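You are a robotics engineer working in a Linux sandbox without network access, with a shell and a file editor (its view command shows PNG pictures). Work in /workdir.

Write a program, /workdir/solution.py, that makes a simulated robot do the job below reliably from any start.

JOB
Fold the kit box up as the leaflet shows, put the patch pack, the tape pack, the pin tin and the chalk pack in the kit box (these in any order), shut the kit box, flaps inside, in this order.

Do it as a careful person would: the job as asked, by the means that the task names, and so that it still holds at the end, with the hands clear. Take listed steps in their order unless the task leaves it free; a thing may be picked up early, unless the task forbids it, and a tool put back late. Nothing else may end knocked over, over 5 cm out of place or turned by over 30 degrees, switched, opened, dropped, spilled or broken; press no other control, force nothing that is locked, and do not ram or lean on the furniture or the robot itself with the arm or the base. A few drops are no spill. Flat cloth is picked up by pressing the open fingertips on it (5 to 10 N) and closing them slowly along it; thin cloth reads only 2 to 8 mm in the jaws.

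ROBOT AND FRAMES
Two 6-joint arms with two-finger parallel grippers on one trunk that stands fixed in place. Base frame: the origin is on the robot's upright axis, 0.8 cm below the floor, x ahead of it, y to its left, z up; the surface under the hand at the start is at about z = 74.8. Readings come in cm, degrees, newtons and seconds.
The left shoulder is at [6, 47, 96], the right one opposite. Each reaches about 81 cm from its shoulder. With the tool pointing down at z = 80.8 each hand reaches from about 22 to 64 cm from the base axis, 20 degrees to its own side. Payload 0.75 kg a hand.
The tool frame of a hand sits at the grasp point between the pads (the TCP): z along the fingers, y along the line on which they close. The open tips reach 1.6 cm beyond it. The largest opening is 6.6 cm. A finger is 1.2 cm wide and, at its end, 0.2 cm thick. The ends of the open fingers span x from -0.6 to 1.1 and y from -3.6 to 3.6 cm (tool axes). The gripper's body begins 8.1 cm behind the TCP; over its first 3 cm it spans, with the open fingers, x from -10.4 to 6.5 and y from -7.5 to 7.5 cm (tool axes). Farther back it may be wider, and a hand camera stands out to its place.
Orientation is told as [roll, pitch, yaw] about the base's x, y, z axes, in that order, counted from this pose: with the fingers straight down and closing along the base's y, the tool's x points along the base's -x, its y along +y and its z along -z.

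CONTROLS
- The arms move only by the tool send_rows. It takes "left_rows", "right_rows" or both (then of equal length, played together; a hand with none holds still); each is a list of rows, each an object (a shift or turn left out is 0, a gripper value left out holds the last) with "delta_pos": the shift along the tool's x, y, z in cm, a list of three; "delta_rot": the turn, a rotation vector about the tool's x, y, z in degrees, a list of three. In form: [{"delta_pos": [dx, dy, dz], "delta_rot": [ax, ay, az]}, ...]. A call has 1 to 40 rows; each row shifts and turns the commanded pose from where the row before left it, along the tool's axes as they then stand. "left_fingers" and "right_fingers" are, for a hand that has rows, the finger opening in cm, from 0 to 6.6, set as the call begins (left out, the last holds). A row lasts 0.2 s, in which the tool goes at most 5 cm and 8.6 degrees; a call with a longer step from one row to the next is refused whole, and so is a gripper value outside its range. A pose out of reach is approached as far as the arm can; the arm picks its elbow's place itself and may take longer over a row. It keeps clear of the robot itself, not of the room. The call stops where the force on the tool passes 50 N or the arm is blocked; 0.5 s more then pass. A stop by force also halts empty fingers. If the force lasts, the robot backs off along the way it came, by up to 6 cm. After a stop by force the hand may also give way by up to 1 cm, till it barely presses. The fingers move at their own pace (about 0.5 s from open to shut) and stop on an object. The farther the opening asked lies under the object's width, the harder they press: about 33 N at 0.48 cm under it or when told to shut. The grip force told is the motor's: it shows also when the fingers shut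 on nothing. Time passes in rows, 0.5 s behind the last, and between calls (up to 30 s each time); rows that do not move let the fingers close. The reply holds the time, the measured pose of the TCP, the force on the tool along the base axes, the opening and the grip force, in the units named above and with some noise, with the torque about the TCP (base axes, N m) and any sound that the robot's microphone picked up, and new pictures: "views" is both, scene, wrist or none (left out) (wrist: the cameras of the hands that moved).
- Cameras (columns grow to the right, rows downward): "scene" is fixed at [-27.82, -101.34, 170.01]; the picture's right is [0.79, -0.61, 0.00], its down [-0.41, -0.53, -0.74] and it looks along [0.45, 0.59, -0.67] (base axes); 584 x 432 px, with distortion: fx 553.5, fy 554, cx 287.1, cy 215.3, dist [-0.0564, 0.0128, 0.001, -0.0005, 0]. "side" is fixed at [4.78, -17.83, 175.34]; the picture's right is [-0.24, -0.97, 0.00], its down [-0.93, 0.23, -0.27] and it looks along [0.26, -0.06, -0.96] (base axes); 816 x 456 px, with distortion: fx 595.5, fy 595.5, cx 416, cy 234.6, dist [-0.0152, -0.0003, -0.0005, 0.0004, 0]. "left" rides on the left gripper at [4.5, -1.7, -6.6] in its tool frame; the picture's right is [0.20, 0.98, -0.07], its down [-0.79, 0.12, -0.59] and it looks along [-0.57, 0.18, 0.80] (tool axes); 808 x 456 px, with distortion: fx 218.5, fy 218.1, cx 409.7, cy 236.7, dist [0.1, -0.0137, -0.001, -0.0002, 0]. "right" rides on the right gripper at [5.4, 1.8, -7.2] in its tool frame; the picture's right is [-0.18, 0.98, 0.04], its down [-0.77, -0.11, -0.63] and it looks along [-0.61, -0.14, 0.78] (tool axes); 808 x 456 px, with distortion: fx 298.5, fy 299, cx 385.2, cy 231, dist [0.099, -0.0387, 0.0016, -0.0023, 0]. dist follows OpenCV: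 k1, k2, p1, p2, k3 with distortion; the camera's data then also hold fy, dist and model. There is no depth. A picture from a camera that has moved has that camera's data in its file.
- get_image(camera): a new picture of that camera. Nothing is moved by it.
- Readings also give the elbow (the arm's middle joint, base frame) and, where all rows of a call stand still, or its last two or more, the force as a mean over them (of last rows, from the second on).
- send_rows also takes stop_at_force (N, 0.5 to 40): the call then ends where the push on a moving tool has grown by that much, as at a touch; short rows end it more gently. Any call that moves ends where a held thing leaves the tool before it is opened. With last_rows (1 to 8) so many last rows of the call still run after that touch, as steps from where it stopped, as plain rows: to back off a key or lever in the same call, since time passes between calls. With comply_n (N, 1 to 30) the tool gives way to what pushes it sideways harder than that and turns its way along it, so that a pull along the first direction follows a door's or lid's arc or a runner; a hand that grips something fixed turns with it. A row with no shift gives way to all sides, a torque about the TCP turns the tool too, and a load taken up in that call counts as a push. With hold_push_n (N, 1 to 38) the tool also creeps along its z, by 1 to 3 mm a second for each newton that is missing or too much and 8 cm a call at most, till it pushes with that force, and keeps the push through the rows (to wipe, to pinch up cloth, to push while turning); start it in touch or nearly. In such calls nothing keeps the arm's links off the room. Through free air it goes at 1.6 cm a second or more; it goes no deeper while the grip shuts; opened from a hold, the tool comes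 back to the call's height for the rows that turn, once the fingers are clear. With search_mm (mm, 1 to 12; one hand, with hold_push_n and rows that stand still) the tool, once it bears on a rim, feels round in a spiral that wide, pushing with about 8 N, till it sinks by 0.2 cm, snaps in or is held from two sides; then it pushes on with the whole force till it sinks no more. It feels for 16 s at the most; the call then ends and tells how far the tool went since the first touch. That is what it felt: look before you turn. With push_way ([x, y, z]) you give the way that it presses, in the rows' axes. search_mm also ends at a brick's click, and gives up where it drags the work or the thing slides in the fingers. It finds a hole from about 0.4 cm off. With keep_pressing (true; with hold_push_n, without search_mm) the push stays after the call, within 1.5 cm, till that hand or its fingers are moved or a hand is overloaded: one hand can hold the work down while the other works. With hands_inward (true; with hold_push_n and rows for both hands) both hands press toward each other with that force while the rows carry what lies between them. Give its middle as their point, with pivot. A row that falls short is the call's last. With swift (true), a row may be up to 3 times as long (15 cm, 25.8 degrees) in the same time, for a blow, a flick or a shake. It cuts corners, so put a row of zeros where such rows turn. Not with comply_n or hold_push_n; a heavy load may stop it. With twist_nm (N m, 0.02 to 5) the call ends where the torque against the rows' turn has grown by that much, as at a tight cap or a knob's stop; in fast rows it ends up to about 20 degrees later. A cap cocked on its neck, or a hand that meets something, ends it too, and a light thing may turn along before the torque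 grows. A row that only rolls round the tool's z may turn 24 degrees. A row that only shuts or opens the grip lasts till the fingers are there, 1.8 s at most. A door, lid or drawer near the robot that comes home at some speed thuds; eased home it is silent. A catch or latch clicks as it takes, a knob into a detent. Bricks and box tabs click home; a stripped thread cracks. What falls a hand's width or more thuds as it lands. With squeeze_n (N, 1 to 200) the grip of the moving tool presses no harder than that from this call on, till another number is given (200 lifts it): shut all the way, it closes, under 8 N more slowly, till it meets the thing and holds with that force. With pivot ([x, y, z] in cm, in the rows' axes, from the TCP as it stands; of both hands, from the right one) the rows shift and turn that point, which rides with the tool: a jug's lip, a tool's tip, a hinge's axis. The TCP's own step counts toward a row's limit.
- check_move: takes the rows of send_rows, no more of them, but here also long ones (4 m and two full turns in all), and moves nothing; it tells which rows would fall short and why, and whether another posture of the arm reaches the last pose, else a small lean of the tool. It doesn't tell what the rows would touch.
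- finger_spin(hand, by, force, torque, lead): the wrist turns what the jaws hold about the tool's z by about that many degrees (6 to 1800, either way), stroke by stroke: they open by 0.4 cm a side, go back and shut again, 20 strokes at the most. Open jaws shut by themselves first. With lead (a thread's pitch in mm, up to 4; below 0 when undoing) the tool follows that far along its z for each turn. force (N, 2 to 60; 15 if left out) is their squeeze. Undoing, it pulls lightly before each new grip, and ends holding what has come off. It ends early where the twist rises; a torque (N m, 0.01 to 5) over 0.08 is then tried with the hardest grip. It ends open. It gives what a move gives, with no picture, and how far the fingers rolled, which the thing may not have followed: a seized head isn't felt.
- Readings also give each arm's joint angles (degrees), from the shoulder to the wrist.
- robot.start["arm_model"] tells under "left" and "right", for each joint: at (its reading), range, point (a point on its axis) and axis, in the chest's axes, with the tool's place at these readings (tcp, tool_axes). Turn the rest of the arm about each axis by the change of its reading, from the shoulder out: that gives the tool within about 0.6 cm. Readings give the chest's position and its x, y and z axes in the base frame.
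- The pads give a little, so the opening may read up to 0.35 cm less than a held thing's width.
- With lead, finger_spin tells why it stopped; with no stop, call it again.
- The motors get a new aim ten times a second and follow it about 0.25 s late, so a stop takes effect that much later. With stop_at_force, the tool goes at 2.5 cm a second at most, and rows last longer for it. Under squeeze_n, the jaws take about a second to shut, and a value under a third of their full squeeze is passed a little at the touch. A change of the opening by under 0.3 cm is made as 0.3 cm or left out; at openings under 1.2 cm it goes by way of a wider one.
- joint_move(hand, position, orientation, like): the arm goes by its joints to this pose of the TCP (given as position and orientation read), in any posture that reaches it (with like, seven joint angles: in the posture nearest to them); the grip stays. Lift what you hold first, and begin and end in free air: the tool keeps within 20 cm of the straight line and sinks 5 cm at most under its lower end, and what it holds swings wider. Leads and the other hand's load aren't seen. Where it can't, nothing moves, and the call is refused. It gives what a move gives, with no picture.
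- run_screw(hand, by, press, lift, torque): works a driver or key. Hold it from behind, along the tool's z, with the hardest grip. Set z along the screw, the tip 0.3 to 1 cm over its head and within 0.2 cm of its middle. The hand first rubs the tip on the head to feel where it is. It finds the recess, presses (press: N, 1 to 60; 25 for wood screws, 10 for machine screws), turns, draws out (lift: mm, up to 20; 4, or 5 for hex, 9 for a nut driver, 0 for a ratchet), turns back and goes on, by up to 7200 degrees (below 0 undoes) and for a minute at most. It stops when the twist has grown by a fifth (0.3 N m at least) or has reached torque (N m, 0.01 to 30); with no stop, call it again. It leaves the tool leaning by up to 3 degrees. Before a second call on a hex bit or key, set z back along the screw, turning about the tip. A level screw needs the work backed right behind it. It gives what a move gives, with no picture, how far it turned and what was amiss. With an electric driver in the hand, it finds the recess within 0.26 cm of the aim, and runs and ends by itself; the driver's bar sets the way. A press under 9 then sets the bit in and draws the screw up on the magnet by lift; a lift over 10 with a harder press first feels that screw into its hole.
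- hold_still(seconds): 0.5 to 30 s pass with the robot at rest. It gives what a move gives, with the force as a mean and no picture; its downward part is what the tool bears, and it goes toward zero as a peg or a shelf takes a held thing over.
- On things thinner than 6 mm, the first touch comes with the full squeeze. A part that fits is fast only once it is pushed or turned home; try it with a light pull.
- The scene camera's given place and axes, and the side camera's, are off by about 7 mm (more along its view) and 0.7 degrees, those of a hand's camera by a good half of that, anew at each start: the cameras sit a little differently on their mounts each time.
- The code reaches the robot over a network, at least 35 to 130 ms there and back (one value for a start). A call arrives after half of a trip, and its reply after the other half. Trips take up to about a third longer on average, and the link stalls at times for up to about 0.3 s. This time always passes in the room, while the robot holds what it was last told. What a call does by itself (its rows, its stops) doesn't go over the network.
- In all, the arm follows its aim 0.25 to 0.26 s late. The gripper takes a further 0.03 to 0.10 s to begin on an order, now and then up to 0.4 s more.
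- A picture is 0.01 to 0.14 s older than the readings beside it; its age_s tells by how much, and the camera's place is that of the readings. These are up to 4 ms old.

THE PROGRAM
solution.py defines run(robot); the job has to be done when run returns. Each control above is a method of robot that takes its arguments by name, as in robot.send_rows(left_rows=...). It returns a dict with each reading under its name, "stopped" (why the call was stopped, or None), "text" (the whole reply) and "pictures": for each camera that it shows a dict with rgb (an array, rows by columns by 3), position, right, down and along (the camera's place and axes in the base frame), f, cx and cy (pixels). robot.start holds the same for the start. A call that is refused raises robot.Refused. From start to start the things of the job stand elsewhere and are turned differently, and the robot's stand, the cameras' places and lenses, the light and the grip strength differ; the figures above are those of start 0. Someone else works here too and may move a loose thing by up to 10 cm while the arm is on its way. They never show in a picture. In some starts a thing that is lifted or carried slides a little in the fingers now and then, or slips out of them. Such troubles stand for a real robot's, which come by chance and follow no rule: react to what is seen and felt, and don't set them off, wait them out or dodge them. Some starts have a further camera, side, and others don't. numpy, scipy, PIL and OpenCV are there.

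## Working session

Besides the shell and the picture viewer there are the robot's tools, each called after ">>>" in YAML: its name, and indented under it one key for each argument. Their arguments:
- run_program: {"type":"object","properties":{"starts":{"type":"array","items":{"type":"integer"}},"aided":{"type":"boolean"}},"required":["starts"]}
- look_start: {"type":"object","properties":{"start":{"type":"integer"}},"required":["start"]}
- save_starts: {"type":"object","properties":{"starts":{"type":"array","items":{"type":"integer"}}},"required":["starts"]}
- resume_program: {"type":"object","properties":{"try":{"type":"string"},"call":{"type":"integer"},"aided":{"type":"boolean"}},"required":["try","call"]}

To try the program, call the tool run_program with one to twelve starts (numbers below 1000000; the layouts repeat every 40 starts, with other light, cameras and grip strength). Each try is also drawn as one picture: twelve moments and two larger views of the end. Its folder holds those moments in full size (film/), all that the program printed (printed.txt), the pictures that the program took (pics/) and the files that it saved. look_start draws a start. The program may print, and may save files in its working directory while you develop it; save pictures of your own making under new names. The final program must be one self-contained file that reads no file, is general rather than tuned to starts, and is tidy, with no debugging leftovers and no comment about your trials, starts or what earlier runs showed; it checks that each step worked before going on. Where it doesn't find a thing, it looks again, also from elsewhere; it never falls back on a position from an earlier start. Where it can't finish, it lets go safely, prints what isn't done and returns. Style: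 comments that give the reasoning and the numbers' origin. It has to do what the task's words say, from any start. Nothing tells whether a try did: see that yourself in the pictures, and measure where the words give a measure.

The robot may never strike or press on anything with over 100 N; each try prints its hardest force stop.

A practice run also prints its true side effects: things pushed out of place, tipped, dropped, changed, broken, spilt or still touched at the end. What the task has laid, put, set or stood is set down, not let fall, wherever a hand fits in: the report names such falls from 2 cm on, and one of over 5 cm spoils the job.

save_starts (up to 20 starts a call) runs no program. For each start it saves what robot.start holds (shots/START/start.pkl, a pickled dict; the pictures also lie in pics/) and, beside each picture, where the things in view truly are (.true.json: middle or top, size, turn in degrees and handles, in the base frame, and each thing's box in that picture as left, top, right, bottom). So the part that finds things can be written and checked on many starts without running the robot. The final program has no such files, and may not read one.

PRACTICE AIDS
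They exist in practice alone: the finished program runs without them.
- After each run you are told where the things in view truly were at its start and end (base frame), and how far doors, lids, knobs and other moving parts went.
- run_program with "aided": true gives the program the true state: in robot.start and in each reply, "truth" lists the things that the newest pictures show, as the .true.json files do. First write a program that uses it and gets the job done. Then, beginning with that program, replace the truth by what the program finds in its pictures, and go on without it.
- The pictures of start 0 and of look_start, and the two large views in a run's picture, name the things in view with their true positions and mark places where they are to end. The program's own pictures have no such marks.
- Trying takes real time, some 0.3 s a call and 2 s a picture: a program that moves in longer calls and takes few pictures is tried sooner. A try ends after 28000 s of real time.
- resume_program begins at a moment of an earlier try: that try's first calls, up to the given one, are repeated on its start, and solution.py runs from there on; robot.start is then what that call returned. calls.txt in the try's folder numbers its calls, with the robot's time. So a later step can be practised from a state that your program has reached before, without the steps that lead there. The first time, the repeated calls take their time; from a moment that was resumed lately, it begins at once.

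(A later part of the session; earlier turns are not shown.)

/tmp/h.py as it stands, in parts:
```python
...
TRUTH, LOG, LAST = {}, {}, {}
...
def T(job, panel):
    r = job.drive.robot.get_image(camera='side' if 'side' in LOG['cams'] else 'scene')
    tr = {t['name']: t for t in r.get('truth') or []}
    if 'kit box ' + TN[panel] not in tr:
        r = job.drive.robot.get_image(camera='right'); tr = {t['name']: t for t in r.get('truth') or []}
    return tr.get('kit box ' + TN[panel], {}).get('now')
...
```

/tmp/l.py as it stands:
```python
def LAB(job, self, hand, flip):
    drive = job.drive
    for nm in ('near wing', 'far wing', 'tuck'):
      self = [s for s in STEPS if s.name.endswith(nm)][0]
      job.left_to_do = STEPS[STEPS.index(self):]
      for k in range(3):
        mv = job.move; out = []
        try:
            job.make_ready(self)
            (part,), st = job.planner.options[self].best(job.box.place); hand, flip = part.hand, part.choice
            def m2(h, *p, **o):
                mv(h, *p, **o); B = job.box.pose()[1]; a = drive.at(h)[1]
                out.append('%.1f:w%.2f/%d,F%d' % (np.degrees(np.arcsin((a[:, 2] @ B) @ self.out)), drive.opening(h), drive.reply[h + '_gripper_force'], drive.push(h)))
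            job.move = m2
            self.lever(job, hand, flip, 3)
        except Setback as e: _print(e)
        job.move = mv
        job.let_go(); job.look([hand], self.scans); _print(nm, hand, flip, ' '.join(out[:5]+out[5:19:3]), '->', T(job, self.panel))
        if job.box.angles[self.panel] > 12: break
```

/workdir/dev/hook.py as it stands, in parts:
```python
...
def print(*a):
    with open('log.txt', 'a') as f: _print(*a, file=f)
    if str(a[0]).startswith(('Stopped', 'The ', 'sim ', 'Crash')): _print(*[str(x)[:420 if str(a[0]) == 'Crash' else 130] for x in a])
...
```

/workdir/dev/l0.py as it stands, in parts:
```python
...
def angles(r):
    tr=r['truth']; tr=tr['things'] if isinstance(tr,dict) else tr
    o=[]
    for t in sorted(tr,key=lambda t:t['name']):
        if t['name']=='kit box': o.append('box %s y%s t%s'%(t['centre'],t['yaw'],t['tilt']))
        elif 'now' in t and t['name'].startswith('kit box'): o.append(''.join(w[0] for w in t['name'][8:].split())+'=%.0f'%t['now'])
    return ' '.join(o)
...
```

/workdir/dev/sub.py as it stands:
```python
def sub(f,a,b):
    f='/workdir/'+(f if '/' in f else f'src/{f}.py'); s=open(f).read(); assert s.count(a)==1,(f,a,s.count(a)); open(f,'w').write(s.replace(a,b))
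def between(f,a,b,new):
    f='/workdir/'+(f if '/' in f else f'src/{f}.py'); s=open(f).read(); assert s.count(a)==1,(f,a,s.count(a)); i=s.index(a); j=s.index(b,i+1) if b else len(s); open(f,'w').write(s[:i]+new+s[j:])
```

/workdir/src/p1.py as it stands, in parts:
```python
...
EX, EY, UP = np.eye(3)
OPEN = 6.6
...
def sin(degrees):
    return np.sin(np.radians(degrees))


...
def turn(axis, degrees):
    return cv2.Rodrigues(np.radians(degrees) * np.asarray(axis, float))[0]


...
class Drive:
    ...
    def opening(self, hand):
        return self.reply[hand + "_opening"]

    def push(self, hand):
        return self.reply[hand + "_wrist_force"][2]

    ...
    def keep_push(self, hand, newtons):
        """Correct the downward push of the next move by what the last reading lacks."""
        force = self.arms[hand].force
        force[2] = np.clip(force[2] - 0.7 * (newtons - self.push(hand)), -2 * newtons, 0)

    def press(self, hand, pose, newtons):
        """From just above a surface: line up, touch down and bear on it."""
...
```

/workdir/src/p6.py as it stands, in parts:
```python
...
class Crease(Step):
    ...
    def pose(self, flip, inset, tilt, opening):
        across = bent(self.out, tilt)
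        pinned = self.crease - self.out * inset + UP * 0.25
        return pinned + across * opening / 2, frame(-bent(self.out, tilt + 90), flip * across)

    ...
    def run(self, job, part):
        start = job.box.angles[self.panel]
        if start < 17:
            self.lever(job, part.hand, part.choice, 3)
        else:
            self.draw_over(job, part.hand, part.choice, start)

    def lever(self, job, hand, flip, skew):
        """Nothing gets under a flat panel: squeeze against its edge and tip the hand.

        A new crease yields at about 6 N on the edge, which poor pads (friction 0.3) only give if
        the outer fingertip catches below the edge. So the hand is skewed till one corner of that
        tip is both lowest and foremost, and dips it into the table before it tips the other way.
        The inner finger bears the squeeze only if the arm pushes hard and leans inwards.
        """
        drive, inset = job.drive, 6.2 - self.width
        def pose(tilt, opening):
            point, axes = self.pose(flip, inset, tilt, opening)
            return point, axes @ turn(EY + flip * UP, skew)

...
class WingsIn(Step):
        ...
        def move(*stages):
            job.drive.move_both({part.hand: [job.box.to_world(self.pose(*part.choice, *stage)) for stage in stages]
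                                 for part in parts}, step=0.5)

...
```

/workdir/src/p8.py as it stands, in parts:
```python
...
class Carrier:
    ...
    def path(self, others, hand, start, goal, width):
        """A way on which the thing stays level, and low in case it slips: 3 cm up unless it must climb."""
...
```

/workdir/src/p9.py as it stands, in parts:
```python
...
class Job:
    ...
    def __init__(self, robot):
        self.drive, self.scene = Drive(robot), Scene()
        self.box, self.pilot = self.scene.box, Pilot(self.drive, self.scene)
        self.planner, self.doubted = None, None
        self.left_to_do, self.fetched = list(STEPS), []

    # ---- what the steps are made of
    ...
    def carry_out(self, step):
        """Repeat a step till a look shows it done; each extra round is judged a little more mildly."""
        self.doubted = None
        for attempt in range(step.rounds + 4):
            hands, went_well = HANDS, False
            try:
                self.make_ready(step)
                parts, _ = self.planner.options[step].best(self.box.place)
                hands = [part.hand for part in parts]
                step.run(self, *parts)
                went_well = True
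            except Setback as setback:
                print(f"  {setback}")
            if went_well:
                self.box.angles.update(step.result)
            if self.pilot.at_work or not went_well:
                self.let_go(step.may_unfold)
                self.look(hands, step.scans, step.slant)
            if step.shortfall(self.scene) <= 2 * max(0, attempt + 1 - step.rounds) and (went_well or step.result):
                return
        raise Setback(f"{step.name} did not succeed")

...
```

>>> resume_program:
  try: "070_start158"
  call: 854
  aided: true

```text
start 158: the program ran to its end; ended at 2047 s after 199 calls; force stops 0; side effects: none; picture: runs/082_start158/film.png
truly, at the start (base frame, cm): kit box middle [45.0, -11.9, 74.3], turned -174.0 degrees; patch pack middle [64.5, 18.5, 75.1], turned -133.0 degrees; kit box inside top [45.0, -12.1, 74.4], turned -174.0 degrees; tape pack middle [52.9, 29.0, 75.0], turned -123.0 degrees; pin tin middle [28.9, 12.0, 75.2], turned -101.0 degrees; chalk pack middle [44.9, 14.1, 75.1], turned 128.0 degrees; side wall middle [48.8, 39.7, 80.3], turned -91.0 degrees; side wall middle [48.9, 45.8, 80.3], turned -91.0 degrees; kit box right front ear middle [32.7, -2.3, 74.3], turned to -0.0 degrees (shut 90.0, open 0.0); kit box right side middle [33.8, -13.0, 74.3], turned to -0.0 degrees (shut 90.0, open 0.0); slotted block middle [48.8, 42.7, 75.3], turned -91.0 degrees; kit box front wall middle [44.0, -1.1, 74.3], turned to -0.0 degrees (shut 90.0, open 0.0); reel rod middle [41.4, 55.1, 81.5], turned 93.0 degrees; kit box wall top middle [43.7, 1.8, 74.3], turned to -0.0 degrees (shut 90.0, open 0.0); kit box inner wall middle [43.4, 4.8, 74.3], turned to -0.0 degrees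 (shut 90.0, open 0.0); rod collar middle [30.4, 46.6, 74.6], turned 55.0 degrees
truly, at the end (base frame, cm): kit box middle [44.9, 2.0, 74.3], turned 171.0 degrees; patch pack middle [58.2, 22.2, 75.1], turned -60.0 degrees; kit box inside top [44.9, 1.8, 74.4], turned 171.0 degrees; tape pack middle [52.9, 29.0, 75.0], turned -123.0 degrees; pin tin middle [30.0, 20.6, 75.2], turned 64.0 degrees; chalk pack middle [42.0, 24.6, 75.1], turned 119.0 degrees; kit box right lid wing middle [31.5, -17.6, 75.1], turned to 24.6 degrees (shut 90.0, open 0.0); kit box lid middle [41.5, -18.9, 74.3], turned to 0.0 degrees (shut 90.0, open 0.0); kit box lid flap middle [39.9, -28.4, 75.2], turned to 24.1 degrees (shut 90.0, open 0.0); kit box right back ear middle [38.0, -4.7, 76.9], turned to 92.8 degrees (shut 90.0, open 0.0); kit box back wall middle [43.1, -8.7, 74.3], turned to -0.0 degrees (shut 90.0, open 0.0); kit box right side middle [36.4, 3.4, 76.9], turned to 89.7 degrees (shut 90.0, open 0.0); kit box left back ear middle [49.3, -6.6, 76.9], turned to 92.6 degrees (shut 90.0, open 0.0); kit box left lid wing middle [51.3, -20.9, 75.1], turned to 24.5 degrees (shut 90.0, open 0.0); rod collar middle [30.4, 46.6, 74.6], turned 55.0 degrees; kit box left side middle [53.5, 0.5, 76.9], turned to 89.5 degrees (shut 90.0, open 0.0)
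truly, parts that move: kit box right front ear turns from 90 (shut) to 0 (open) degrees: -0 at the start, -0 to 89.6 on the way, 89.6 at the end; kit box right side turns from 90 (shut) to 0 (open) degrees: -0 at the start, -0 to 89.8 on the way, 89.7 at the end; kit box front wall turns from 90 (shut) to 0 (open) degrees: -0 at the start, -0 to 89.5 on the way, 89.5 at the end; kit box wall top turns from 90 (shut) to 0 (open) degrees: -0 at the start, -0 to 91.9 on the way, 91.9 at the end; kit box inner wall turns from 90 (shut) to 0 (open) degrees: -0 at the start, -0 to 87.3 on the way, 87.3 at the end; kit box right back ear turns from 90 (shut) to 0 (open) degrees: 92.8 at the start, 92.8 to 92.8 on the way, 92.8 at the end; kit box left back ear turns from 90 (shut) to 0 (open) degrees: 92.6 at the start, 92.6 to 92.6 on the way, 92.6 at the end; kit box left side turns from 90 (shut) to 0 (open) degrees: 89.6 at the start, 89.5 to 89.6 on the way, 89.5 at the end
the panel's edge slipped off the finger
near wing right 1 -2.2:w6.17/7,F29 -3.0:w6.04/2,F39 -2.6:w5.71/3,F24 -2.0:w5.64/6,F28 -1.2:w5.61/6,F32 0.7:w5.61/8,F34 6.2:w5.54/13,F37 11.8:w5.35/13,F37 -> 4.1
near wing right 1 -2.2:w6.37/6,F33 -2.9:w6.20/1,F36 -2.5:w5.81/3,F24 -2.1:w5.71/5,F29 -1.2:w5.71/5,F31 0.5:w5.71/8,F35 6.2:w5.64/13,F36 11.8:w5.48/13,F38 20.3:w4.69/9,F37 29.0:w4.26/10,F38 -> 24.6
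the panel's edge slipped off the finger
far wing right -1 -2.4:w6.24/3,F25 -3.1:w6.11/0,F28 -2.6:w5.74/5,F34 -2.0:w5.71/4,F33 -0.7:w5.71/7,F36 0.8:w5.68/9,F36 6.5:w5.64/13,F38 12.0:w2.67/0,F32 -> 0.7
far wing right -1 -2.3:w6.40/4,F28 -2.8:w6.27/1,F28 -2.6:w5.81/3,F36 -1.8:w5.74/6,F36 -0.8:w5.71/6,F35 0.8:w5.71/8,F37 6.4:w5.68/13,F39 12.8:w5.58/12,F37 20.9:w4.52/11,F36 30.0:w4.42/8,F37 -> 24.5
tuck right 1 -2.2:w5.94/7,F34 -2.7:w5.87/4,F44 -2.5:w5.68/4,F27 -2.0:w5.64/7,F26 -1.3:w5.64/7,F30 0.4:w5.64/8,F33 6.1:w5.58/13,F36 12.0:w5.38/13,F38 20.3:w4.65/11,F36 28.7:w4.42/7,F40 -> 24.1
end t2045.8 phi -50.0 th 24.6 w6.60/0 F[-1  1] M0.08 z15.00
sim 2045 real 196
```

```bash
cd /workdir && cat > /tmp/e.py <<'EOF'
import sys; sys.path.insert(0,'dev')
from sub import *
between('p6','        job.press(hand, pose(-1.2, OPEN), OPEN, 30)','            if drive.opening(hand) < self.width - 0.6','''        job.press(hand, pose(-0.8, OPEN), OPEN, 35)
        drive.arms[hand].force -= job.box.pose()[1] @ self.out * 7
        drive.move(hand, fingers=0, squeeze_n=6, still=6)
        for dip in np.arange(-1.2, -4.3, -0.3):
            drive.keep_push(hand, 37)
            job.move(hand, pose(dip, drive.opening(hand)))
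            if drive.reply[hand + "_moment"] @ job.box.pose()[1] @ np.cross(self.out, UP) > -0.2:
                break   # both fingers share the push
        for tilt in (dip + 0.7, dip + 1.5, *range(1, 18, 2), *range(21, 46, 3)):
            drive.keep_push(hand, 37)
            squeeze = np.interp(tilt, (-2, 1, 7, 15, 40), (7, 11, 15, 15, 7))   # once tipped, the push squeezes too
            job.move(hand, pose(tilt, drive.opening(hand)), squeeze_n=float(squeeze))
''')
EOF
python3 /tmp/e.py
python3 - <<'EOF'
s=open('/tmp/l.py').read()
s=s.replace("""out.append('%.1f:w%.2f/%d,F%d' % (np.degrees(np.arcsin((a[:, 2] @ B) @ self.out)), drive.opening(h), drive.reply[h + '_gripper_force'], drive.push(h)))""",
"""ph = np.degrees(np.arcsin((a[:, 2] @ B) @ self.out))
                if ph < 16 and (ph < 0 or len(LOG.setdefault('k', [])) % 2): out.append('%.1f:w%.2f/%d,F%d,%s' % (ph, drive.opening(h), drive.reply[h + '_gripper_force'], drive.push(h), 'M%.1f' % (np.array(drive.reply[h + '_moment']) @ B @ np.cross(self.out, UP)) if ph < 0 else 'h%.2f' % (drive.opening(h) * sin(ph) + 0.25 - self.width * sin(T(job, self.panel) or 0))))
                LOG.setdefault('k', []).append(0)""").replace("out[:5]+out[5:19:3]","out[:12]")
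open('/tmp/l.py','w').write(s)
EOF
cat dev/hook.py dev/lab1.py /tmp/l.py > /tmp/h.py; sh src/mk.sh /tmp/o.py /tmp/h.py
```

```text
(no output)
```

>>> resume_program:
  try: "070_start125"
  call: 635
  aided: true

```text
start 125: the program ran to its end; ended at 1694 s after 259 calls; force stops 1, the hardest at 52 N; side effects: none; picture: runs/083_start125/film.png
truly, at the start (base frame, cm): kit box middle [42.7, -12.5, 75.1], turned 160.0 degrees; patch pack middle [47.2, 18.7, 75.9], turned 76.0 degrees; kit box inside top [42.6, -12.6, 75.3], turned 160.0 degrees; tape pack middle [53.5, 31.0, 75.8], turned -157.0 degrees; pin tin middle [38.8, 21.2, 76.0], turned -86.0 degrees; chalk pack middle [37.7, 10.1, 75.8], turned 64.0 degrees; side wall middle [38.3, 38.9, 81.2], turned -66.0 degrees; kit box right side middle [32.0, -8.6, 75.1], turned to -0.0 degrees (shut 90.0, open 0.0); kit box right back ear middle [28.4, -18.7, 75.1], turned to 0.0 degrees (shut 90.0, open 0.0); side wall middle [35.8, 44.4, 81.2], turned -66.0 degrees; kit box right front ear middle [35.7, 1.5, 75.1], turned to -0.0 degrees (shut 90.0, open 0.0); slotted block middle [37.0, 41.7, 76.2], turned -66.0 degrees; kit box inner wall middle [48.4, 3.3, 75.1], turned to -0.0 degrees (shut 90.0, open 0.0); kit box back wall middle [39.0, -22.6, 75.1], turned to -0.0 degrees (shut 90.0, open 0.0); kit box wall top middle [47.4, 0.5, 75.1], turned to -0.0 degrees (shut 90.0, open 0.0); kit box right lid wing middle [25.8, -29.2, 75.1], turned to 0.0 degrees (shut 90.0, open 0.0)
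truly, at the end (base frame, cm): kit box middle [43.1, -0.2, 75.1], turned 172.0 degrees; patch pack middle [48.1, 22.8, 75.9], turned -120.0 degrees; kit box inside top [43.1, -0.3, 75.3], turned 172.0 degrees; tape pack middle [53.5, 31.0, 75.8], turned -157.0 degrees; pin tin middle [38.8, 21.2, 76.0], turned -86.0 degrees; chalk pack middle [28.0, 18.9, 75.8], turned -30.0 degrees; kit box right lid wing middle [29.9, -20.0, 75.1], turned to 0.1 degrees (shut 90.0, open 0.0); kit box right back ear middle [36.3, -6.9, 77.8], turned to 92.9 degrees (shut 90.0, open 0.0); kit box lid middle [40.1, -21.1, 75.1], turned to -0.0 degrees (shut 90.0, open 0.0); kit box lid flap middle [38.8, -30.5, 76.2], turned to 30.2 degrees (shut 90.0, open 0.0); kit box back wall middle [41.6, -10.9, 75.1], turned to -0.0 degrees (shut 90.0, open 0.0); kit box left back ear middle [47.7, -8.5, 77.8], turned to 94.2 degrees (shut 90.0, open 0.0); kit box right side middle [34.5, 1.1, 77.8], turned to 89.7 degrees (shut 90.0, open 0.0); kit box left lid wing middle [50.2, -22.8, 75.1], turned to 0.4 degrees (shut 90.0, open 0.0); side wall middle [35.8, 44.4, 81.2], turned -66.0 degrees; side wall middle [38.3, 38.9, 81.2], turned -66.0 degrees
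truly, parts that move: kit box right side turns from 90 (shut) to 0 (open) degrees: -0 at the start, -0 to 89.7 on the way, 89.7 at the end; kit box right back ear turns from 90 (shut) to 0 (open) degrees: 0 at the start, 0 to 93 on the way, 92.9 at the end; kit box right front ear turns from 90 (shut) to 0 (open) degrees: -0 at the start, -0 to 89.6 on the way, 89.6 at the end; kit box inner wall turns from 90 (shut) to 0 (open) degrees: -0 at the start, -0 to 86.5 on the way, 86.5 at the end; kit box back wall turns from 90 (shut) to 0 (open) degrees: -0 at the start, -0.1 to -0 on the way, -0 at the end; kit box wall top turns from 90 (shut) to 0 (open) degrees: -0 at the start, -0 to 92.7 on the way, 92.7 at the end; kit box right lid wing turns from 90 (shut) to 0 (open) degrees: 0 at the start, 0 to 13.4 on the way, 0.1 at the end; kit box front wall turns from 90 (shut) to 0 (open) degrees: 89.5 at the start, 89.5 to 89.5 on the way, 89.5 at the end
the panel's edge slipped off the finger
near wing right 1 -0.9:w6.24/6,F29,M-0.6 -1.2:w6.24/6,F33,M-0.7 -1.2:w6.24/6,F37,M-0.7 -1.6:w6.24/6,F38,M-0.7 -1.9:w6.24/7,F47,M-0.9 -2.2:w6.24/6,F40,M0.4 -2.0:w6.24/7,F38,M-0.9 -1.3:w6.24/7,F35,M-1.2 2.5:w6.19/11,F30,h0.03 6.3:w6.14/13,F37,h0.03 -> 0.1
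the panel's edge slipped off the finger
near wing right 1 -1.4:w6.27/5,F30,M-0.7 -1.5:w6.27/5,F36,M-0.7 -1.6:w6.27/5,F38,M-0.8 -2.0:w6.27/5,F35,M-0.7 -2.2:w6.27/5,F39,M-0.2 -2.3:w6.27/5,F47,M1.1 -2.3:w6.27/5,F41,M0.7 -2.0:w6.27/5,F36,M-1.2 0.3:w6.24/8,F29,h-0.01 4.3:w6.19/13,F31,h0.02 8.2:w6.03/13,F37,h0.09 -> 0.1
the panel's edge slipped off the finger
near wing right 1 -1.1:w6.21/6,F30,M-0.6 -1.3:w6.21/6,F33,M-0.7 -1.3:w6.21/7,F34,M-0.6 -2.0:w6.21/6,F40,M-0.8 -2.1:w6.21/6,F39,M-0.8 -2.3:w6.21/7,F48,M0.6 -2.3:w6.21/6,F40,M-0.0 -2.0:w6.24/7,F38,M-1.2 0.6:w6.21/8,F27,h0.00 4.2:w6.16/13,F33,h0.01 8.3:w5.93/12,F34,h0.08 11.6:w2.05/0,F30,h0.65 -> 0.1
the move was stopped in row 1 (right hand): the force on the tool passed its limit at 52 N (the readings are from after the stop); the commanded pose is now the measured one
far wing right -1 -1.1:w6.21/6,F32,M-0.9 -1.1:w6.21/6,F33,M-0.8 -1.3:w6.21/6,F33,M-0.6 -1.8:w6.21/6,F36,M-0.6 -1.8:w6.21/7,F36,M-0.6 -2.0:w6.21/6,F36,M0.0 -2.0:w6.21/6,F36,M-0.1 -> 0.6
the panel's edge slipped off the finger
far wing right -1 -1.1:w6.32/6,F40,M-1.1 -1.1:w6.29/5,F35,M-1.0 -1.4:w6.29/6,F27,M-0.6 -1.5:w6.29/6,F30,M-0.5 -1.9:w6.32/6,F34,M-0.0 -1.9:w6.32/6,F34,M-0.4 -1.7:w6.29/8,F42,M-1.1 -0.1:w6.29/11,F44,M-1.6 2.1:w6.29/10,F40,h0.03 6.2:w6.24/13,F38,h0.04 9.4:w3.77/0,F40,h0.83 -> 0.4
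the panel's edge slipped off the finger
far wing right -1 -1.3:w6.19/6,F38,M-1.2 -1.4:w6.19/6,F36,M-0.8 -1.4:w6.19/6,F36,M-0.9 -1.9:w6.19/6,F31,M-0.4 -1.9:w6.19/6,F32,M-0.2 -1.9:w6.19/6,F36,M-0.7 -1.7:w6.19/7,F48,M-1.6 0.4:w6.16/9,F42,h0.05 4.2:w6.14/13,F38,h0.03 6.8:w2.57/3,F38,h0.52 -> 0.4
tuck right 1 -1.2:w6.19/4,F34,M-0.8 -1.2:w6.19/5,F34,M-0.7 -1.3:w6.19/4,F31,M-0.6 -1.7:w6.19/5,F35,M-0.8 -2.1:w6.19/5,F45,M-0.7 -2.3:w6.19/5,F46,M0.8 -2.2:w6.19/5,F37,M-0.7 -1.7:w6.19/5,F37,M-1.3 2.5:w6.16/10,F31,h-0.00 6.6:w5.80/12,F37,h-0.03 10.5:w5.62/13,F37,h-0.04 14.9:w5.54/13,F38,h-0.05 -> 30.2
end t1692.5 phi -35.0 th 0.1 w6.60/0 F[2 1] M0.02 z16.47
sim 1692 real 219
```

```bash
cd /workdir && cat > /tmp/e.py <<'EOF'
import sys; sys.path.insert(0,'dev')
from sub import *
between('p6','        job.press(hand, pose(-0.8, OPEN), OPEN, 35)','            if drive.opening(hand) < self.width - 0.6','''        out = job.box.pose()[1] @ self.out
        job.press(hand, pose(-1, OPEN), OPEN, 33)
        for dip in np.arange(-1.4, -4.5, -0.3):
            drive.keep_push(hand, 34)
            job.move(hand, pose(dip, OPEN))
            if drive.reply[hand + "_moment"] @ np.cross(out, UP) > 0.15:
                break   # the outer finger has most of the push
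        drive.keep_push(hand, 37)
        drive.move(hand, fingers=5.8, squeeze_n=11, still=3)
        drive.arms[hand].force -= out * 7
        for tilt in (dip + 0.7, dip + 1.5, *range(1, 18, 2), *range(21, 46, 3)):
            drive.keep_push(hand, 37 if tilt > 0 else 34)
            squeeze = np.interp(tilt, (1, 7, 15, 40), (11, 15, 15, 7))   # once tipped, the push squeezes too
            job.move(hand, pose(tilt, drive.opening(hand)), fingers=0, squeeze_n=float(squeeze))
''')
EOF
python3 /tmp/e.py
sed -i 's/flip, 3)/flip, 5)/; s/out\[:12\]/out[2:12]/' /tmp/l.py
cat dev/hook.py dev/lab1.py /tmp/l.py > /tmp/h.py; sh src/mk.sh /tmp/o.py /tmp/h.py
```

```text
(no output)
```

>>> resume_program:
  try: "070_start125"
  call: 635
  aided: true

```text
start 125: the program ran to its end; ended at 1719 s after 282 calls; force stops 0; side effects: none; picture: runs/084_start125/film.png
truly, at the start (base frame, cm): kit box middle [42.7, -12.5, 75.1], turned 160.0 degrees; patch pack middle [47.2, 18.7, 75.9], turned 76.0 degrees; kit box inside top [42.6, -12.6, 75.3], turned 160.0 degrees; tape pack middle [53.5, 31.0, 75.8], turned -157.0 degrees; pin tin middle [38.8, 21.2, 76.0], turned -86.0 degrees; chalk pack middle [37.7, 10.1, 75.8], turned 64.0 degrees; side wall middle [38.3, 38.9, 81.2], turned -66.0 degrees; kit box right side middle [32.0, -8.6, 75.1], turned to -0.0 degrees (shut 90.0, open 0.0); kit box right back ear middle [28.4, -18.7, 75.1], turned to 0.0 degrees (shut 90.0, open 0.0); side wall middle [35.8, 44.4, 81.2], turned -66.0 degrees; kit box right front ear middle [35.7, 1.5, 75.1], turned to -0.0 degrees (shut 90.0, open 0.0); slotted block middle [37.0, 41.7, 76.2], turned -66.0 degrees; kit box inner wall middle [48.4, 3.3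, 75.1], turned to -0.0 degrees (shut 90.0, open 0.0); kit box back wall middle [39.0, -22.6, 75.1], turned to -0.0 degrees (shut 90.0, open 0.0); kit box wall top middle [47.4, 0.5, 75.1], turned to -0.0 degrees (shut 90.0, open 0.0); kit box right lid wing middle [25.8, -29.2, 75.1], turned to 0.0 degrees (shut 90.0, open 0.0)
truly, at the end (base frame, cm): kit box middle [43.1, -0.1, 75.1], turned 172.0 degrees; patch pack middle [48.1, 22.8, 75.9], turned -120.0 degrees; kit box inside top [43.1, -0.3, 75.3], turned 172.0 degrees; tape pack middle [53.5, 31.0, 75.8], turned -157.0 degrees; pin tin middle [38.8, 21.2, 76.0], turned -86.0 degrees; chalk pack middle [28.0, 18.9, 75.8], turned -30.0 degrees; kit box right lid wing middle [30.3, -20.0, 76.1], turned to 30.2 degrees (shut 90.0, open 0.0); kit box right back ear middle [36.4, -6.9, 77.8], turned to 92.9 degrees (shut 90.0, open 0.0); kit box lid middle [40.2, -21.0, 75.1], turned to -0.0 degrees (shut 90.0, open 0.0); kit box lid flap middle [38.9, -30.5, 76.2], turned to 30.2 degrees (shut 90.0, open 0.0); kit box back wall middle [41.6, -10.8, 75.1], turned to -0.0 degrees (shut 90.0, open 0.0); kit box left back ear middle [47.8, -8.5, 77.8], turned to 94.2 degrees (shut 90.0, open 0.0); kit box right side middle [34.5, 1.1, 77.8], turned to 89.7 degrees (shut 90.0, open 0.0); kit box left lid wing middle [50.3, -22.8, 75.1], turned to 0.3 degrees (shut 90.0, open 0.0); side wall middle [35.8, 44.4, 81.2], turned -66.0 degrees; side wall middle [38.3, 38.9, 81.2], turned -66.0 degrees
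truly, parts that move: kit box right side turns from 90 (shut) to 0 (open) degrees: -0 at the start, -0 to 89.7 on the way, 89.7 at the end; kit box right back ear turns from 90 (shut) to 0 (open) degrees: 0 at the start, 0 to 93 on the way, 92.9 at the end; kit box right front ear turns from 90 (shut) to 0 (open) degrees: -0 at the start, -0 to 89.6 on the way, 89.6 at the end; kit box inner wall turns from 90 (shut) to 0 (open) degrees: -0 at the start, -0 to 86.5 on the way, 86.5 at the end; kit box back wall turns from 90 (shut) to 0 (open) degrees: -0 at the start, -0.1 to -0 on the way, -0 at the end; kit box wall top turns from 90 (shut) to 0 (open) degrees: -0 at the start, -0 to 92.7 on the way, 92.7 at the end; kit box right lid wing turns from 90 (shut) to 0 (open) degrees: 0 at the start, 0 to 57 on the way, 30.2 at the end; kit box front wall turns from 90 (shut) to 0 (open) degrees: 89.5 at the start, 89.5 to 89.5 on the way, 89.5 at the end
the panel's edge slipped off the finger
near wing right 1 -1.5:w6.55/0,F38,M-0.9 -1.7:w6.55/0,F37,M-0.1 -2.0:w6.55/0,F40,M0.9 -1.9:w5.82/8,F30,M-0.7 -1.1:w5.82/8,F31,M-0.7 1.0:w5.80/8,F33,h0.04 4.9:w5.77/13,F36,h0.03 8.3:w5.75/12,F36,h0.06 -> 0.1
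the panel's edge slipped off the finger
near wing right 1 -1.8:w6.58/0,F40,M-0.0 -1.9:w6.58/0,F41,M0.7 -1.8:w5.93/8,F25,M-0.5 -1.0:w5.93/8,F30,M-0.8 0.7:w5.90/8,F32,h0.04 4.5:w5.90/14,F38,h0.05 8.2:w5.85/13,F36,h0.06 11.6:w1.48/0,F33,h0.53 -> 0.2
near wing right 1 -1.6:w6.53/0,F38,M-0.4 -1.6:w6.53/0,F38,M-0.4 -1.8:w6.55/0,F38,M0.6 -2.0:w5.62/7,F32,M-0.8 -1.1:w5.59/8,F38,M-1.0 1.1:w5.59/8,F31,h0.03 4.8:w5.54/13,F33,h0.03 8.6:w5.51/12,F37,h0.04 12.5:w5.49/14,F37,h0.08 0.8:w6.45/0,F16,h-1.88 -> 30.2
the panel's edge slipped off the finger
far wing right -1 -1.5:w6.55/0,F32,M-0.0 -1.7:w6.55/0,F32,M0.8 -1.5:w5.77/8,F42,M-0.8 -0.7:w5.75/8,F39,M-1.2 2.8:w5.72/11,F37,h0.06 7.1:w5.69/13,F38,h0.07 9.4:w1.82/1,F40,h0.53 -> 0.3
the panel's edge slipped off the finger
far wing right -1 -1.6:w6.55/0,F32,M0.3 -1.4:w5.95/8,F40,M-1.3 -0.6:w5.93/8,F37,M-1.2 1.0:w5.93/9,F37,h0.06 4.6:w5.90/13,F37,h0.06 8.8:w5.88/13,F38,h0.13 -> 0.2
the panel's edge slipped off the finger
far wing right -1 -1.5:w6.55/0,F31,M0.2 -1.4:w5.95/7,F41,M-1.1 -0.9:w5.95/8,F37,M-1.3 2.7:w5.93/11,F39,h0.07 6.4:w5.90/13,F37,h0.06 9.4:w2.47/2,F44,h0.63 -> 0.3
tuck right 1 -1.5:w6.50/0,F37,M-1.2 -1.6:w6.50/0,F34,M-0.9 -2.0:w6.50/0,F37,M0.7 -1.8:w6.01/8,F25,M-0.2 -1.1:w5.98/8,F29,M-0.8 1.2:w5.98/8,F30,h0.05 4.8:w5.93/13,F32,h0.02 9.0:w5.72/13,F36,h0.02 12.6:w5.67/13,F38,h0.01 0.6:w6.50/0,F15,h-1.94 -> 30.2
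end t1718.1 phi -34.6 th 30.2 w6.60/0 F[2 1] M0.05 z16.45
sim 1718 real 245
```

```bash
cd /workdir && cat > /tmp/e.py <<'EOF'
import sys; sys.path.insert(0,'dev')
from sub import *
between('p6','        out = job.box.pose()[1] @ self.out','            if drive.opening(hand) < self.width - 0.6','''        job.press(hand, pose(-1.2, OPEN), OPEN, 30)
        drive.arms[hand].force -= job.box.pose()[1] @ self.out * 7
        drive.move(hand, fingers=0, squeeze_n=6, still=8)
        span = drive.opening(hand)
        for tilt, push in ((-2.4, 30), (-3.5, 30), (-3.5, 39), (-3.5, 39)):   # the inner finger lifts: hold the jaws
            drive.keep_push(hand, push)
            job.move(hand, pose(tilt, span), fingers=span)
        for tilt in (-2.4, -1.7, -0.7, *range(1, 18, 2), *range(21, 46, 3)):
            drive.keep_push(hand, 37)
            squeeze = np.interp(tilt, (-2.4, 1, 7, 15, 40), (6, 11, 15, 15, 7))   # once tipped, the push squeezes too
            job.move(hand, pose(tilt, drive.opening(hand)), fingers=0, squeeze_n=float(squeeze))
''')
EOF
python3 /tmp/e.py
sed -i 's/flip, 5)/flip, 4)/; s/out\[2:12\]/out[2:10]/' /tmp/l.py
cat dev/hook.py dev/lab1.py /tmp/l.py > /tmp/h.py; sh src/mk.sh /tmp/o.py /tmp/h.py
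```

```text
(no output)
```

>>> resume_program:
  try: "070_start125"
  call: 635
  aided: true

```text
start 125: the program ran to its end; ended at 1602 s after 189 calls; force stops 0; side effects: none; picture: runs/085_start125/film.png
truly, at the start (base frame, cm): kit box middle [42.7, -12.5, 75.1], turned 160.0 degrees; patch pack middle [47.2, 18.7, 75.9], turned 76.0 degrees; kit box inside top [42.6, -12.6, 75.3], turned 160.0 degrees; tape pack middle [53.5, 31.0, 75.8], turned -157.0 degrees; pin tin middle [38.8, 21.2, 76.0], turned -86.0 degrees; chalk pack middle [37.7, 10.1, 75.8], turned 64.0 degrees; side wall middle [38.3, 38.9, 81.2], turned -66.0 degrees; kit box right side middle [32.0, -8.6, 75.1], turned to -0.0 degrees (shut 90.0, open 0.0); kit box right back ear middle [28.4, -18.7, 75.1], turned to 0.0 degrees (shut 90.0, open 0.0); side wall middle [35.8, 44.4, 81.2], turned -66.0 degrees; kit box right front ear middle [35.7, 1.5, 75.1], turned to -0.0 degrees (shut 90.0, open 0.0); slotted block middle [37.0, 41.7, 76.2], turned -66.0 degrees; kit box inner wall middle [48.4, 3.3, 75.1], turned to -0.0 degrees (shut 90.0, open 0.0); kit box back wall middle [39.0, -22.6, 75.1], turned to -0.0 degrees (shut 90.0, open 0.0); kit box wall top middle [47.4, 0.5, 75.1], turned to -0.0 degrees (shut 90.0, open 0.0); kit box right lid wing middle [25.8, -29.2, 75.1], turned to 0.0 degrees (shut 90.0, open 0.0)
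truly, at the end (base frame, cm): kit box middle [43.1, -0.1, 75.1], turned 172.0 degrees; patch pack middle [48.1, 22.8, 75.9], turned -120.0 degrees; kit box inside top [43.1, -0.2, 75.3], turned 172.0 degrees; tape pack middle [53.5, 31.0, 75.8], turned -157.0 degrees; pin tin middle [38.8, 21.2, 76.0], turned -86.0 degrees; chalk pack middle [28.0, 18.9, 75.8], turned -30.0 degrees; kit box right lid wing middle [30.3, -20.0, 76.2], turned to 32.2 degrees (shut 90.0, open 0.0); kit box right back ear middle [36.4, -6.9, 77.8], turned to 92.9 degrees (shut 90.0, open 0.0); kit box lid middle [40.2, -21.0, 75.1], turned to -0.0 degrees (shut 90.0, open 0.0); kit box lid flap middle [38.9, -30.4, 76.2], turned to 30.2 degrees (shut 90.0, open 0.0); kit box back wall middle [41.6, -10.8, 75.1], turned to -0.0 degrees (shut 90.0, open 0.0); kit box left back ear middle [47.8, -8.4, 77.8], turned to 94.2 degrees (shut 90.0, open 0.0); kit box right side middle [34.5, 1.1, 77.8], turned to 89.7 degrees (shut 90.0, open 0.0); kit box left lid wing middle [50.2, -22.7, 75.8], turned to 20.8 degrees (shut 90.0, open 0.0); side wall middle [35.8, 44.4, 81.2], turned -66.0 degrees; side wall middle [38.3, 38.9, 81.2], turned -66.0 degrees
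truly, parts that move: kit box right side turns from 90 (shut) to 0 (open) degrees: -0 at the start, -0 to 89.7 on the way, 89.7 at the end; kit box right back ear turns from 90 (shut) to 0 (open) degrees: 0 at the start, 0 to 93 on the way, 92.9 at the end; kit box right front ear turns from 90 (shut) to 0 (open) degrees: -0 at the start, -0 to 89.6 on the way, 89.6 at the end; kit box inner wall turns from 90 (shut) to 0 (open) degrees: -0 at the start, -0 to 86.5 on the way, 86.5 at the end; kit box back wall turns from 90 (shut) to 0 (open) degrees: -0 at the start, -0.1 to -0 on the way, -0 at the end; kit box wall top turns from 90 (shut) to 0 (open) degrees: -0 at the start, -0 to 92.7 on the way, 92.7 at the end; kit box right lid wing turns from 90 (shut) to 0 (open) degrees: 0 at the start, 0 to 60.2 on the way, 32.2 at the end; kit box front wall turns from 90 (shut) to 0 (open) degrees: 89.5 at the start, 89.5 to 89.5 on the way, 89.5 at the end
the panel's edge slipped off the finger
near wing right 1 -3.2:w6.60/0,F40,M1.6 -3.2:w6.60/0,F40,M1.5 -2.5:w6.03/4,F25,M0.6 -1.9:w5.98/7,F31,M-0.8 -0.9:w5.98/7,F33,M-1.0 0.9:w5.98/9,F35,h0.03 4.6:w5.93/13,F37,h0.02 8.3:w5.90/12,F35,h0.07 -> 3.2
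near wing right 1 -2.8:w6.27/2,F37,M1.4 -2.9:w6.24/3,F40,M1.5 -2.5:w5.80/4,F27,M0.5 -2.0:w5.77/8,F32,M-0.9 -1.2:w5.77/8,F31,M-0.9 2.8:w5.72/11,F36,h-0.18 6.5:w5.69/14,F38,h-0.19 10.2:w5.64/13,F37,h-0.18 -> 32.2
the move was stopped in row 1 (right hand): the held thing left the tool; the commanded pose is now the measured one
far wing right -1 -2.4:w6.19/1,F30,M1.1 -2.4:w6.16/0,F34,M1.0 -2.1:w5.90/4,F40,M0.3 -1.5:w5.85/7,F43,M-1.1 -0.8:w5.85/7,F39,M-1.3 2.9:w5.82/11,F36,h0.03 6.8:w5.80/13,F38,h0.03 11.0:w5.75/13,F37,h0.03 -> 20.8
tuck right 1 -2.6:w6.08/4,F40,M1.4 -2.8:w6.08/4,F40,M1.6 -2.2:w6.06/3,F26,M0.0 -1.9:w6.03/7,F28,M-0.8 -1.0:w6.01/6,F31,M-0.9 0.8:w5.98/8,F32,h0.01 4.7:w5.95/13,F35,h-0.00 8.6:w5.88/13,F38,h-0.00 -> 30.2
end t1600.9 phi -34.5 th 32.2 w6.58/0 F[ 0 -1] M0.05 z16.38
sim 1600 real 191
```

```bash
cd /workdir && cat > /tmp/e.py <<'EOF'
import sys; sys.path.insert(0,'dev')
from sub import *
sub('p6','def lever(self, job, hand, flip, skew):','def lever(self, job, hand, flip):')
sub('p6','turn(EY + flip * UP, skew)','turn(EY + flip * UP, 4)')
sub('p6','self.lever(job, part.hand, part.choice, 3)','self.lever(job, part.hand, part.choice)')
sub('p6','job.press(hand, pose(-1.2, OPEN), OPEN, 30)','job.press(hand, pose(-0.8, OPEN), OPEN, 30)')
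sub('p9','''        self.doubted = None
        for attempt in range(step.rounds + 4):
''','''        self.doubted, rounds, setbacks = None, 0, 0
        while rounds < step.rounds + 4 and setbacks < step.rounds + 6:
''')
sub('p9','''                went_well = True
            except Setback as setback:
                print(f"  {setback}")
            if went_well:
                self.box.angles.update(step.result)
''','''                self.box.angles.update(step.result)
                went_well, rounds = True, rounds + 1
            except Setback as setback:
                print(f"  {setback}")
                setbacks += 1
''')
sub('p9','2 * max(0, attempt + 1 - step.rounds)','2 * max(0, rounds - step.rounds)')
EOF
python3 /tmp/e.py; cat dev/hook.py
```

```text
# ======== dev hook
import pickle, time, zlib, base64, os, traceback
np.set_printoptions(precision=1, suppress=True, linewidth=200)
USE_TRUTH = globals().get('USE_TRUTH', False)
VERBOSE = globals().get('VERBOSE', ())
WARM = globals().get('WARM')
FINE = globals().get('FINE', ())
STOP_AFTER = globals().get('STOP_AFTER')
_print = print
def print(*a):
    with open('log.txt', 'a') as f: _print(*a, file=f)
    if str(a[0]).startswith(('Stopped', 'The ', 'sim ', 'Crash')): _print(*[str(x)[:420 if str(a[0]) == 'Crash' else 130] for x in a])
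TN = {'front': 'front wall', 'rim': 'wall top', 'inner': 'inner wall', 'back': 'back wall', 'lid': 'lid', 'tuck': 'lid flap'}
for a, b in (('far', 'left'), ('near', 'right')):
    TN.update({a + ' side': b + ' side', a + ' front ear': b + ' front ear', a + ' back ear': b + ' back ear', a + ' wing': b + ' lid wing'})
def short(n): return ''.join(w[0] for w in n.split()) if ' ' in n else n[:2]
TRUTH, LOG, LAST = {}, {}, {}
def true_angles(): return {n: TRUTH['kit box ' + t]['now'] for n, t in TN.items() if 'kit box ' + t in TRUTH}
def dump(kind, data):
    with open('log.pkl', 'ab') as f: pickle.dump((kind, data), f)
def packed_views(views):
    return [dict({k: v for k, v in w.__dict__.items() if k in ('q', 'focal', 'centre')}, arm=w.arm.hand, rgb=cv2.imencode('.png', w.rgb)[1], clear=cv2.imencode('.png', w.clear)[1]) for w in views]
def arms_state(job): return {h: (a.offset, a.mount, list(a.mat_colours)) for h, a in job.drive.arms.items()}
_take = Drive.take
def take(self, reply):
    _take(self, reply); TRUTH.update({t['name']: dict(t, t=reply['t']) for t in reply.get('truth') or []})
    for l in reply['text'].split('\n'):
        if l.startswith('heard'): print('   [%d] %s' % (reply['t'], l))
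        if 'out of reach' in l: print('   [%d] %s' % (reply['t'], l[:600]), *[(h[0], np.degrees(self.joints(h)).round(), 'aim', np.degrees(self.arms[h].q).round()) for h in HANDS])
Drive.take = take
def peek(job):
    if 'truth' in job.drive.robot.start or TRUTH:
        for cam in [c for c in ('side', 'scene') if c in LOG.get('cams', ('scene',))][:2 if job.left_to_do and any(v in job.left_to_do[0].name for v in FINE) else 1]:
            r = job.drive.robot.get_image(camera=cam)
            TRUTH.update({t['name']: dict(t, t=job.drive.reply['t']) for t in r.get('truth') or []})
def changed():
    A = true_angles(); s = ' '.join('%s=%d' % (short(n), v) for n, v in A.items() if abs(v - LAST.get(n, 0)) > 2.5)
    LAST.update({n: v for n, v in A.items() if abs(v - LAST.get(n, 0)) > 2.5}); return s
_move, _wait = Drive.move_both, Drive.wait
def report(d, tag, hands):
    job = LOG['job']
    if job.left_to_do and job.pilot.at_work:
        if any(v in job.left_to_do[0].name for v in VERBOSE): peek(job)
        B = job.box.pose()[1]
        print('     ', tag, *['%s %s e%s F%s w%.2f/%d t%.1f' % (h[0], job.box.to_box(d.at(h)[0]), (d.at(h)[0] - d.aim(h)[0]) @ B, np.round(np.array(d.reply[h + '_wrist_force']) @ B).astype(int), d.opening(h), d.reply[h + '_gripper_force'], np.degrees(np.arcsin(d.at(h)[1][2, 1]))) for h in hands], changed())
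def move_both(self, paths, *a, **k):
    n = len(next(iter(paths.values()))); fine = LOG['job'].left_to_do and any(v in LOG['job'].left_to_do[0].name for v in FINE) and n < 9
    for part in [{h: p[i:i + 1] for h, p in paths.items()} for i in range(n)] if fine and n else [paths]:
        _move(self, part, *a, **k); LOG['hands'] = list(paths); report(self, 'm', paths)
def wait(self, s): _wait(self, s); report(self, 'w', LOG['hands'])
Drive.move_both, Drive.wait = move_both, wait
_track = track
def track(views, box, scans, reach):
    job = LOG['job']; before = (box.place.copy(), dict(box.angles), box.table); creases = [n for s in scans for n in s]
    if reach < 3:
        peek(job)
        dump('look', dict(views=packed_views(views), arms=arms_state(job), before=before, creases=creases, truth=dict(TRUTH), t=job.drive.reply['t'], step=job.left_to_do[0].name if job.left_to_do else 'end', things={n: tuple(t) for n, t in job.scene.things.items()}))
    A = true_angles(); share = _track(views, box, scans, reach)
    fresh = lambda n: '' if TRUTH['kit box ' + TN[n]]['t'] > job.drive.reply['t'] - 12 else '?'
    print('   [%d] look%s %.2f %s d%s' % (job.drive.reply['t'], '' if reach < 3 else reach, share, box.place, box.place - before[0]), *['%s=%d%s' % (short(n), box.angles[n], '(%d%s)' % (A[n], fresh(n)) if n in A else '') for n in creases], '|', *[c for c in changed().split() if c.split('=')[0] not in map(short, creases)])
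    return share
_find = Scene.find
def find(self, views, *a, **k):
    job = LOG['job']; before = {n: tuple(t) for n, t in self.things.items()}; r = _find(self, views, *a, **k)
    print('   find', a, k, r, *[(n[:2], t.middle[:2], round(t.heading), round(float(t.length), 1), round(float(t.width), 1), 'd', (t.middle - before[n][0])[:2] if n in before else None) for n, t in self.things.items() if a and n == a[0]])
    if 1: dump('find', dict(args=(a, k), views=packed_views(views), arms=arms_state(job), before=(self.box.place.copy(), dict(self.box.angles), self.box.table), things=before, truth=dict(TRUTH), t=job.drive.reply['t']))
    return r
Scene.find = find
_cal = calibrate
def calibrate(*a):
    r = _cal(*a); print('   calibrate %.2f' % r); return r
_was = seems_moved
def seems_moved(view, box):
    job = LOG['job']; dump('near', dict(views=packed_views([view]), arms=arms_state(job), before=(box.place.copy(), dict(box.angles), box.table), truth=dict(TRUTH), t=job.drive.reply['t'], step=job.left_to_do[0].name))
    return _was(view, box)
def save_state(job):
    S = job.scene; room = dict(S.room.__dict__); room['distance'] = np.packbits(room['distance'] <= 0), room['distance'].shape
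    dump('state', dict(t=job.drive.reply['t'], left=[x.name for x in job.left_to_do], name=job.left_to_do[0].name, arms={h: a.__dict__ for h, a in job.drive.arms.items()}, box=S.box.__dict__, things={n: tuple(t) for n, t in S.things.items()}, packed={n: tuple(t) for n, t in S.packed.items()}, room=room, cams=LOG['cams'], reply={k: v for k, v in job.drive.reply.items() if k not in ('pictures', 'truth')}))
def load_scene(S, W):
    S.box.__dict__.update(W['box']); S.things = {n: Thing(*t) for n, t in W['things'].items()}
    S.packed = {n: Thing(*t) for n, t in W['packed'].items()}; S.room = Room.__new__(Room); S.room.__dict__.update(W['room']); bits, shape = S.room.distance; solid = np.unpackbits(bits)[:np.prod(shape)].reshape(shape) > 0
    S.room.distance = np.float32(ndimage.distance_transform_edt(~solid) - ndimage.distance_transform_edt(solid))
_carry = Job.carry_out
def carry_out(self, step):
    save_state(self); _carry(self, step)
    if STOP_AFTER and STOP_AFTER in step.name: self.left_to_do.pop(0); save_state(self); raise GeneratorExit('dev stop')
Job.carry_out = carry_out
_init = Job.__init__
def init(self, robot):
    LOG['job'] = self; LOG['cams'] = list(robot.start.get('pictures') or ())
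    if not WARM or robot.start['t'] < 1: return _init(self, robot)
    W = min(pickle.loads(zlib.decompress(base64.b64decode(WARM))), key=lambda w: sum(norm(np.subtract(w['reply'][h + '_position'], robot.start[h + '_position'])) for h in HANDS)); LOG['cams'] = W['cams']
    Arm.__init__ = lambda s, hand, reply: s.__dict__.update({'shut': False, **W['arms'][hand]})
    _init(self, robot); self.drive.reply = W['reply']; load_scene(self.scene, W); self.left_to_do = STEPS[[s.name for s in STEPS].index(W['name']):] if type(W['left']) is int else [s for n in W['left'] for s in STEPS if s.name == n]
    def survey(): self.planner = Planner(self.scene, self.left_to_do)
    self.survey = survey
Job.__init__ = init
_job_run = Job.run
def job_run(self):
    try: _job_run(self)
    except Setback: raise
    except Exception: print(traceback.format_exc()); print('Crash', traceback.format_exc()[-400:]); raise
Job.run = job_run
_run = run
def run(robot):
    t0 = time.time()
    try: _run(robot)
    except GeneratorExit as e: print(e)
    except Exception: print(traceback.format_exc()); print('Crash', traceback.format_exc()[-400:])
    print('sim %d real %d' % (LOG['job'].drive.reply['t'], time.time() - t0))
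```

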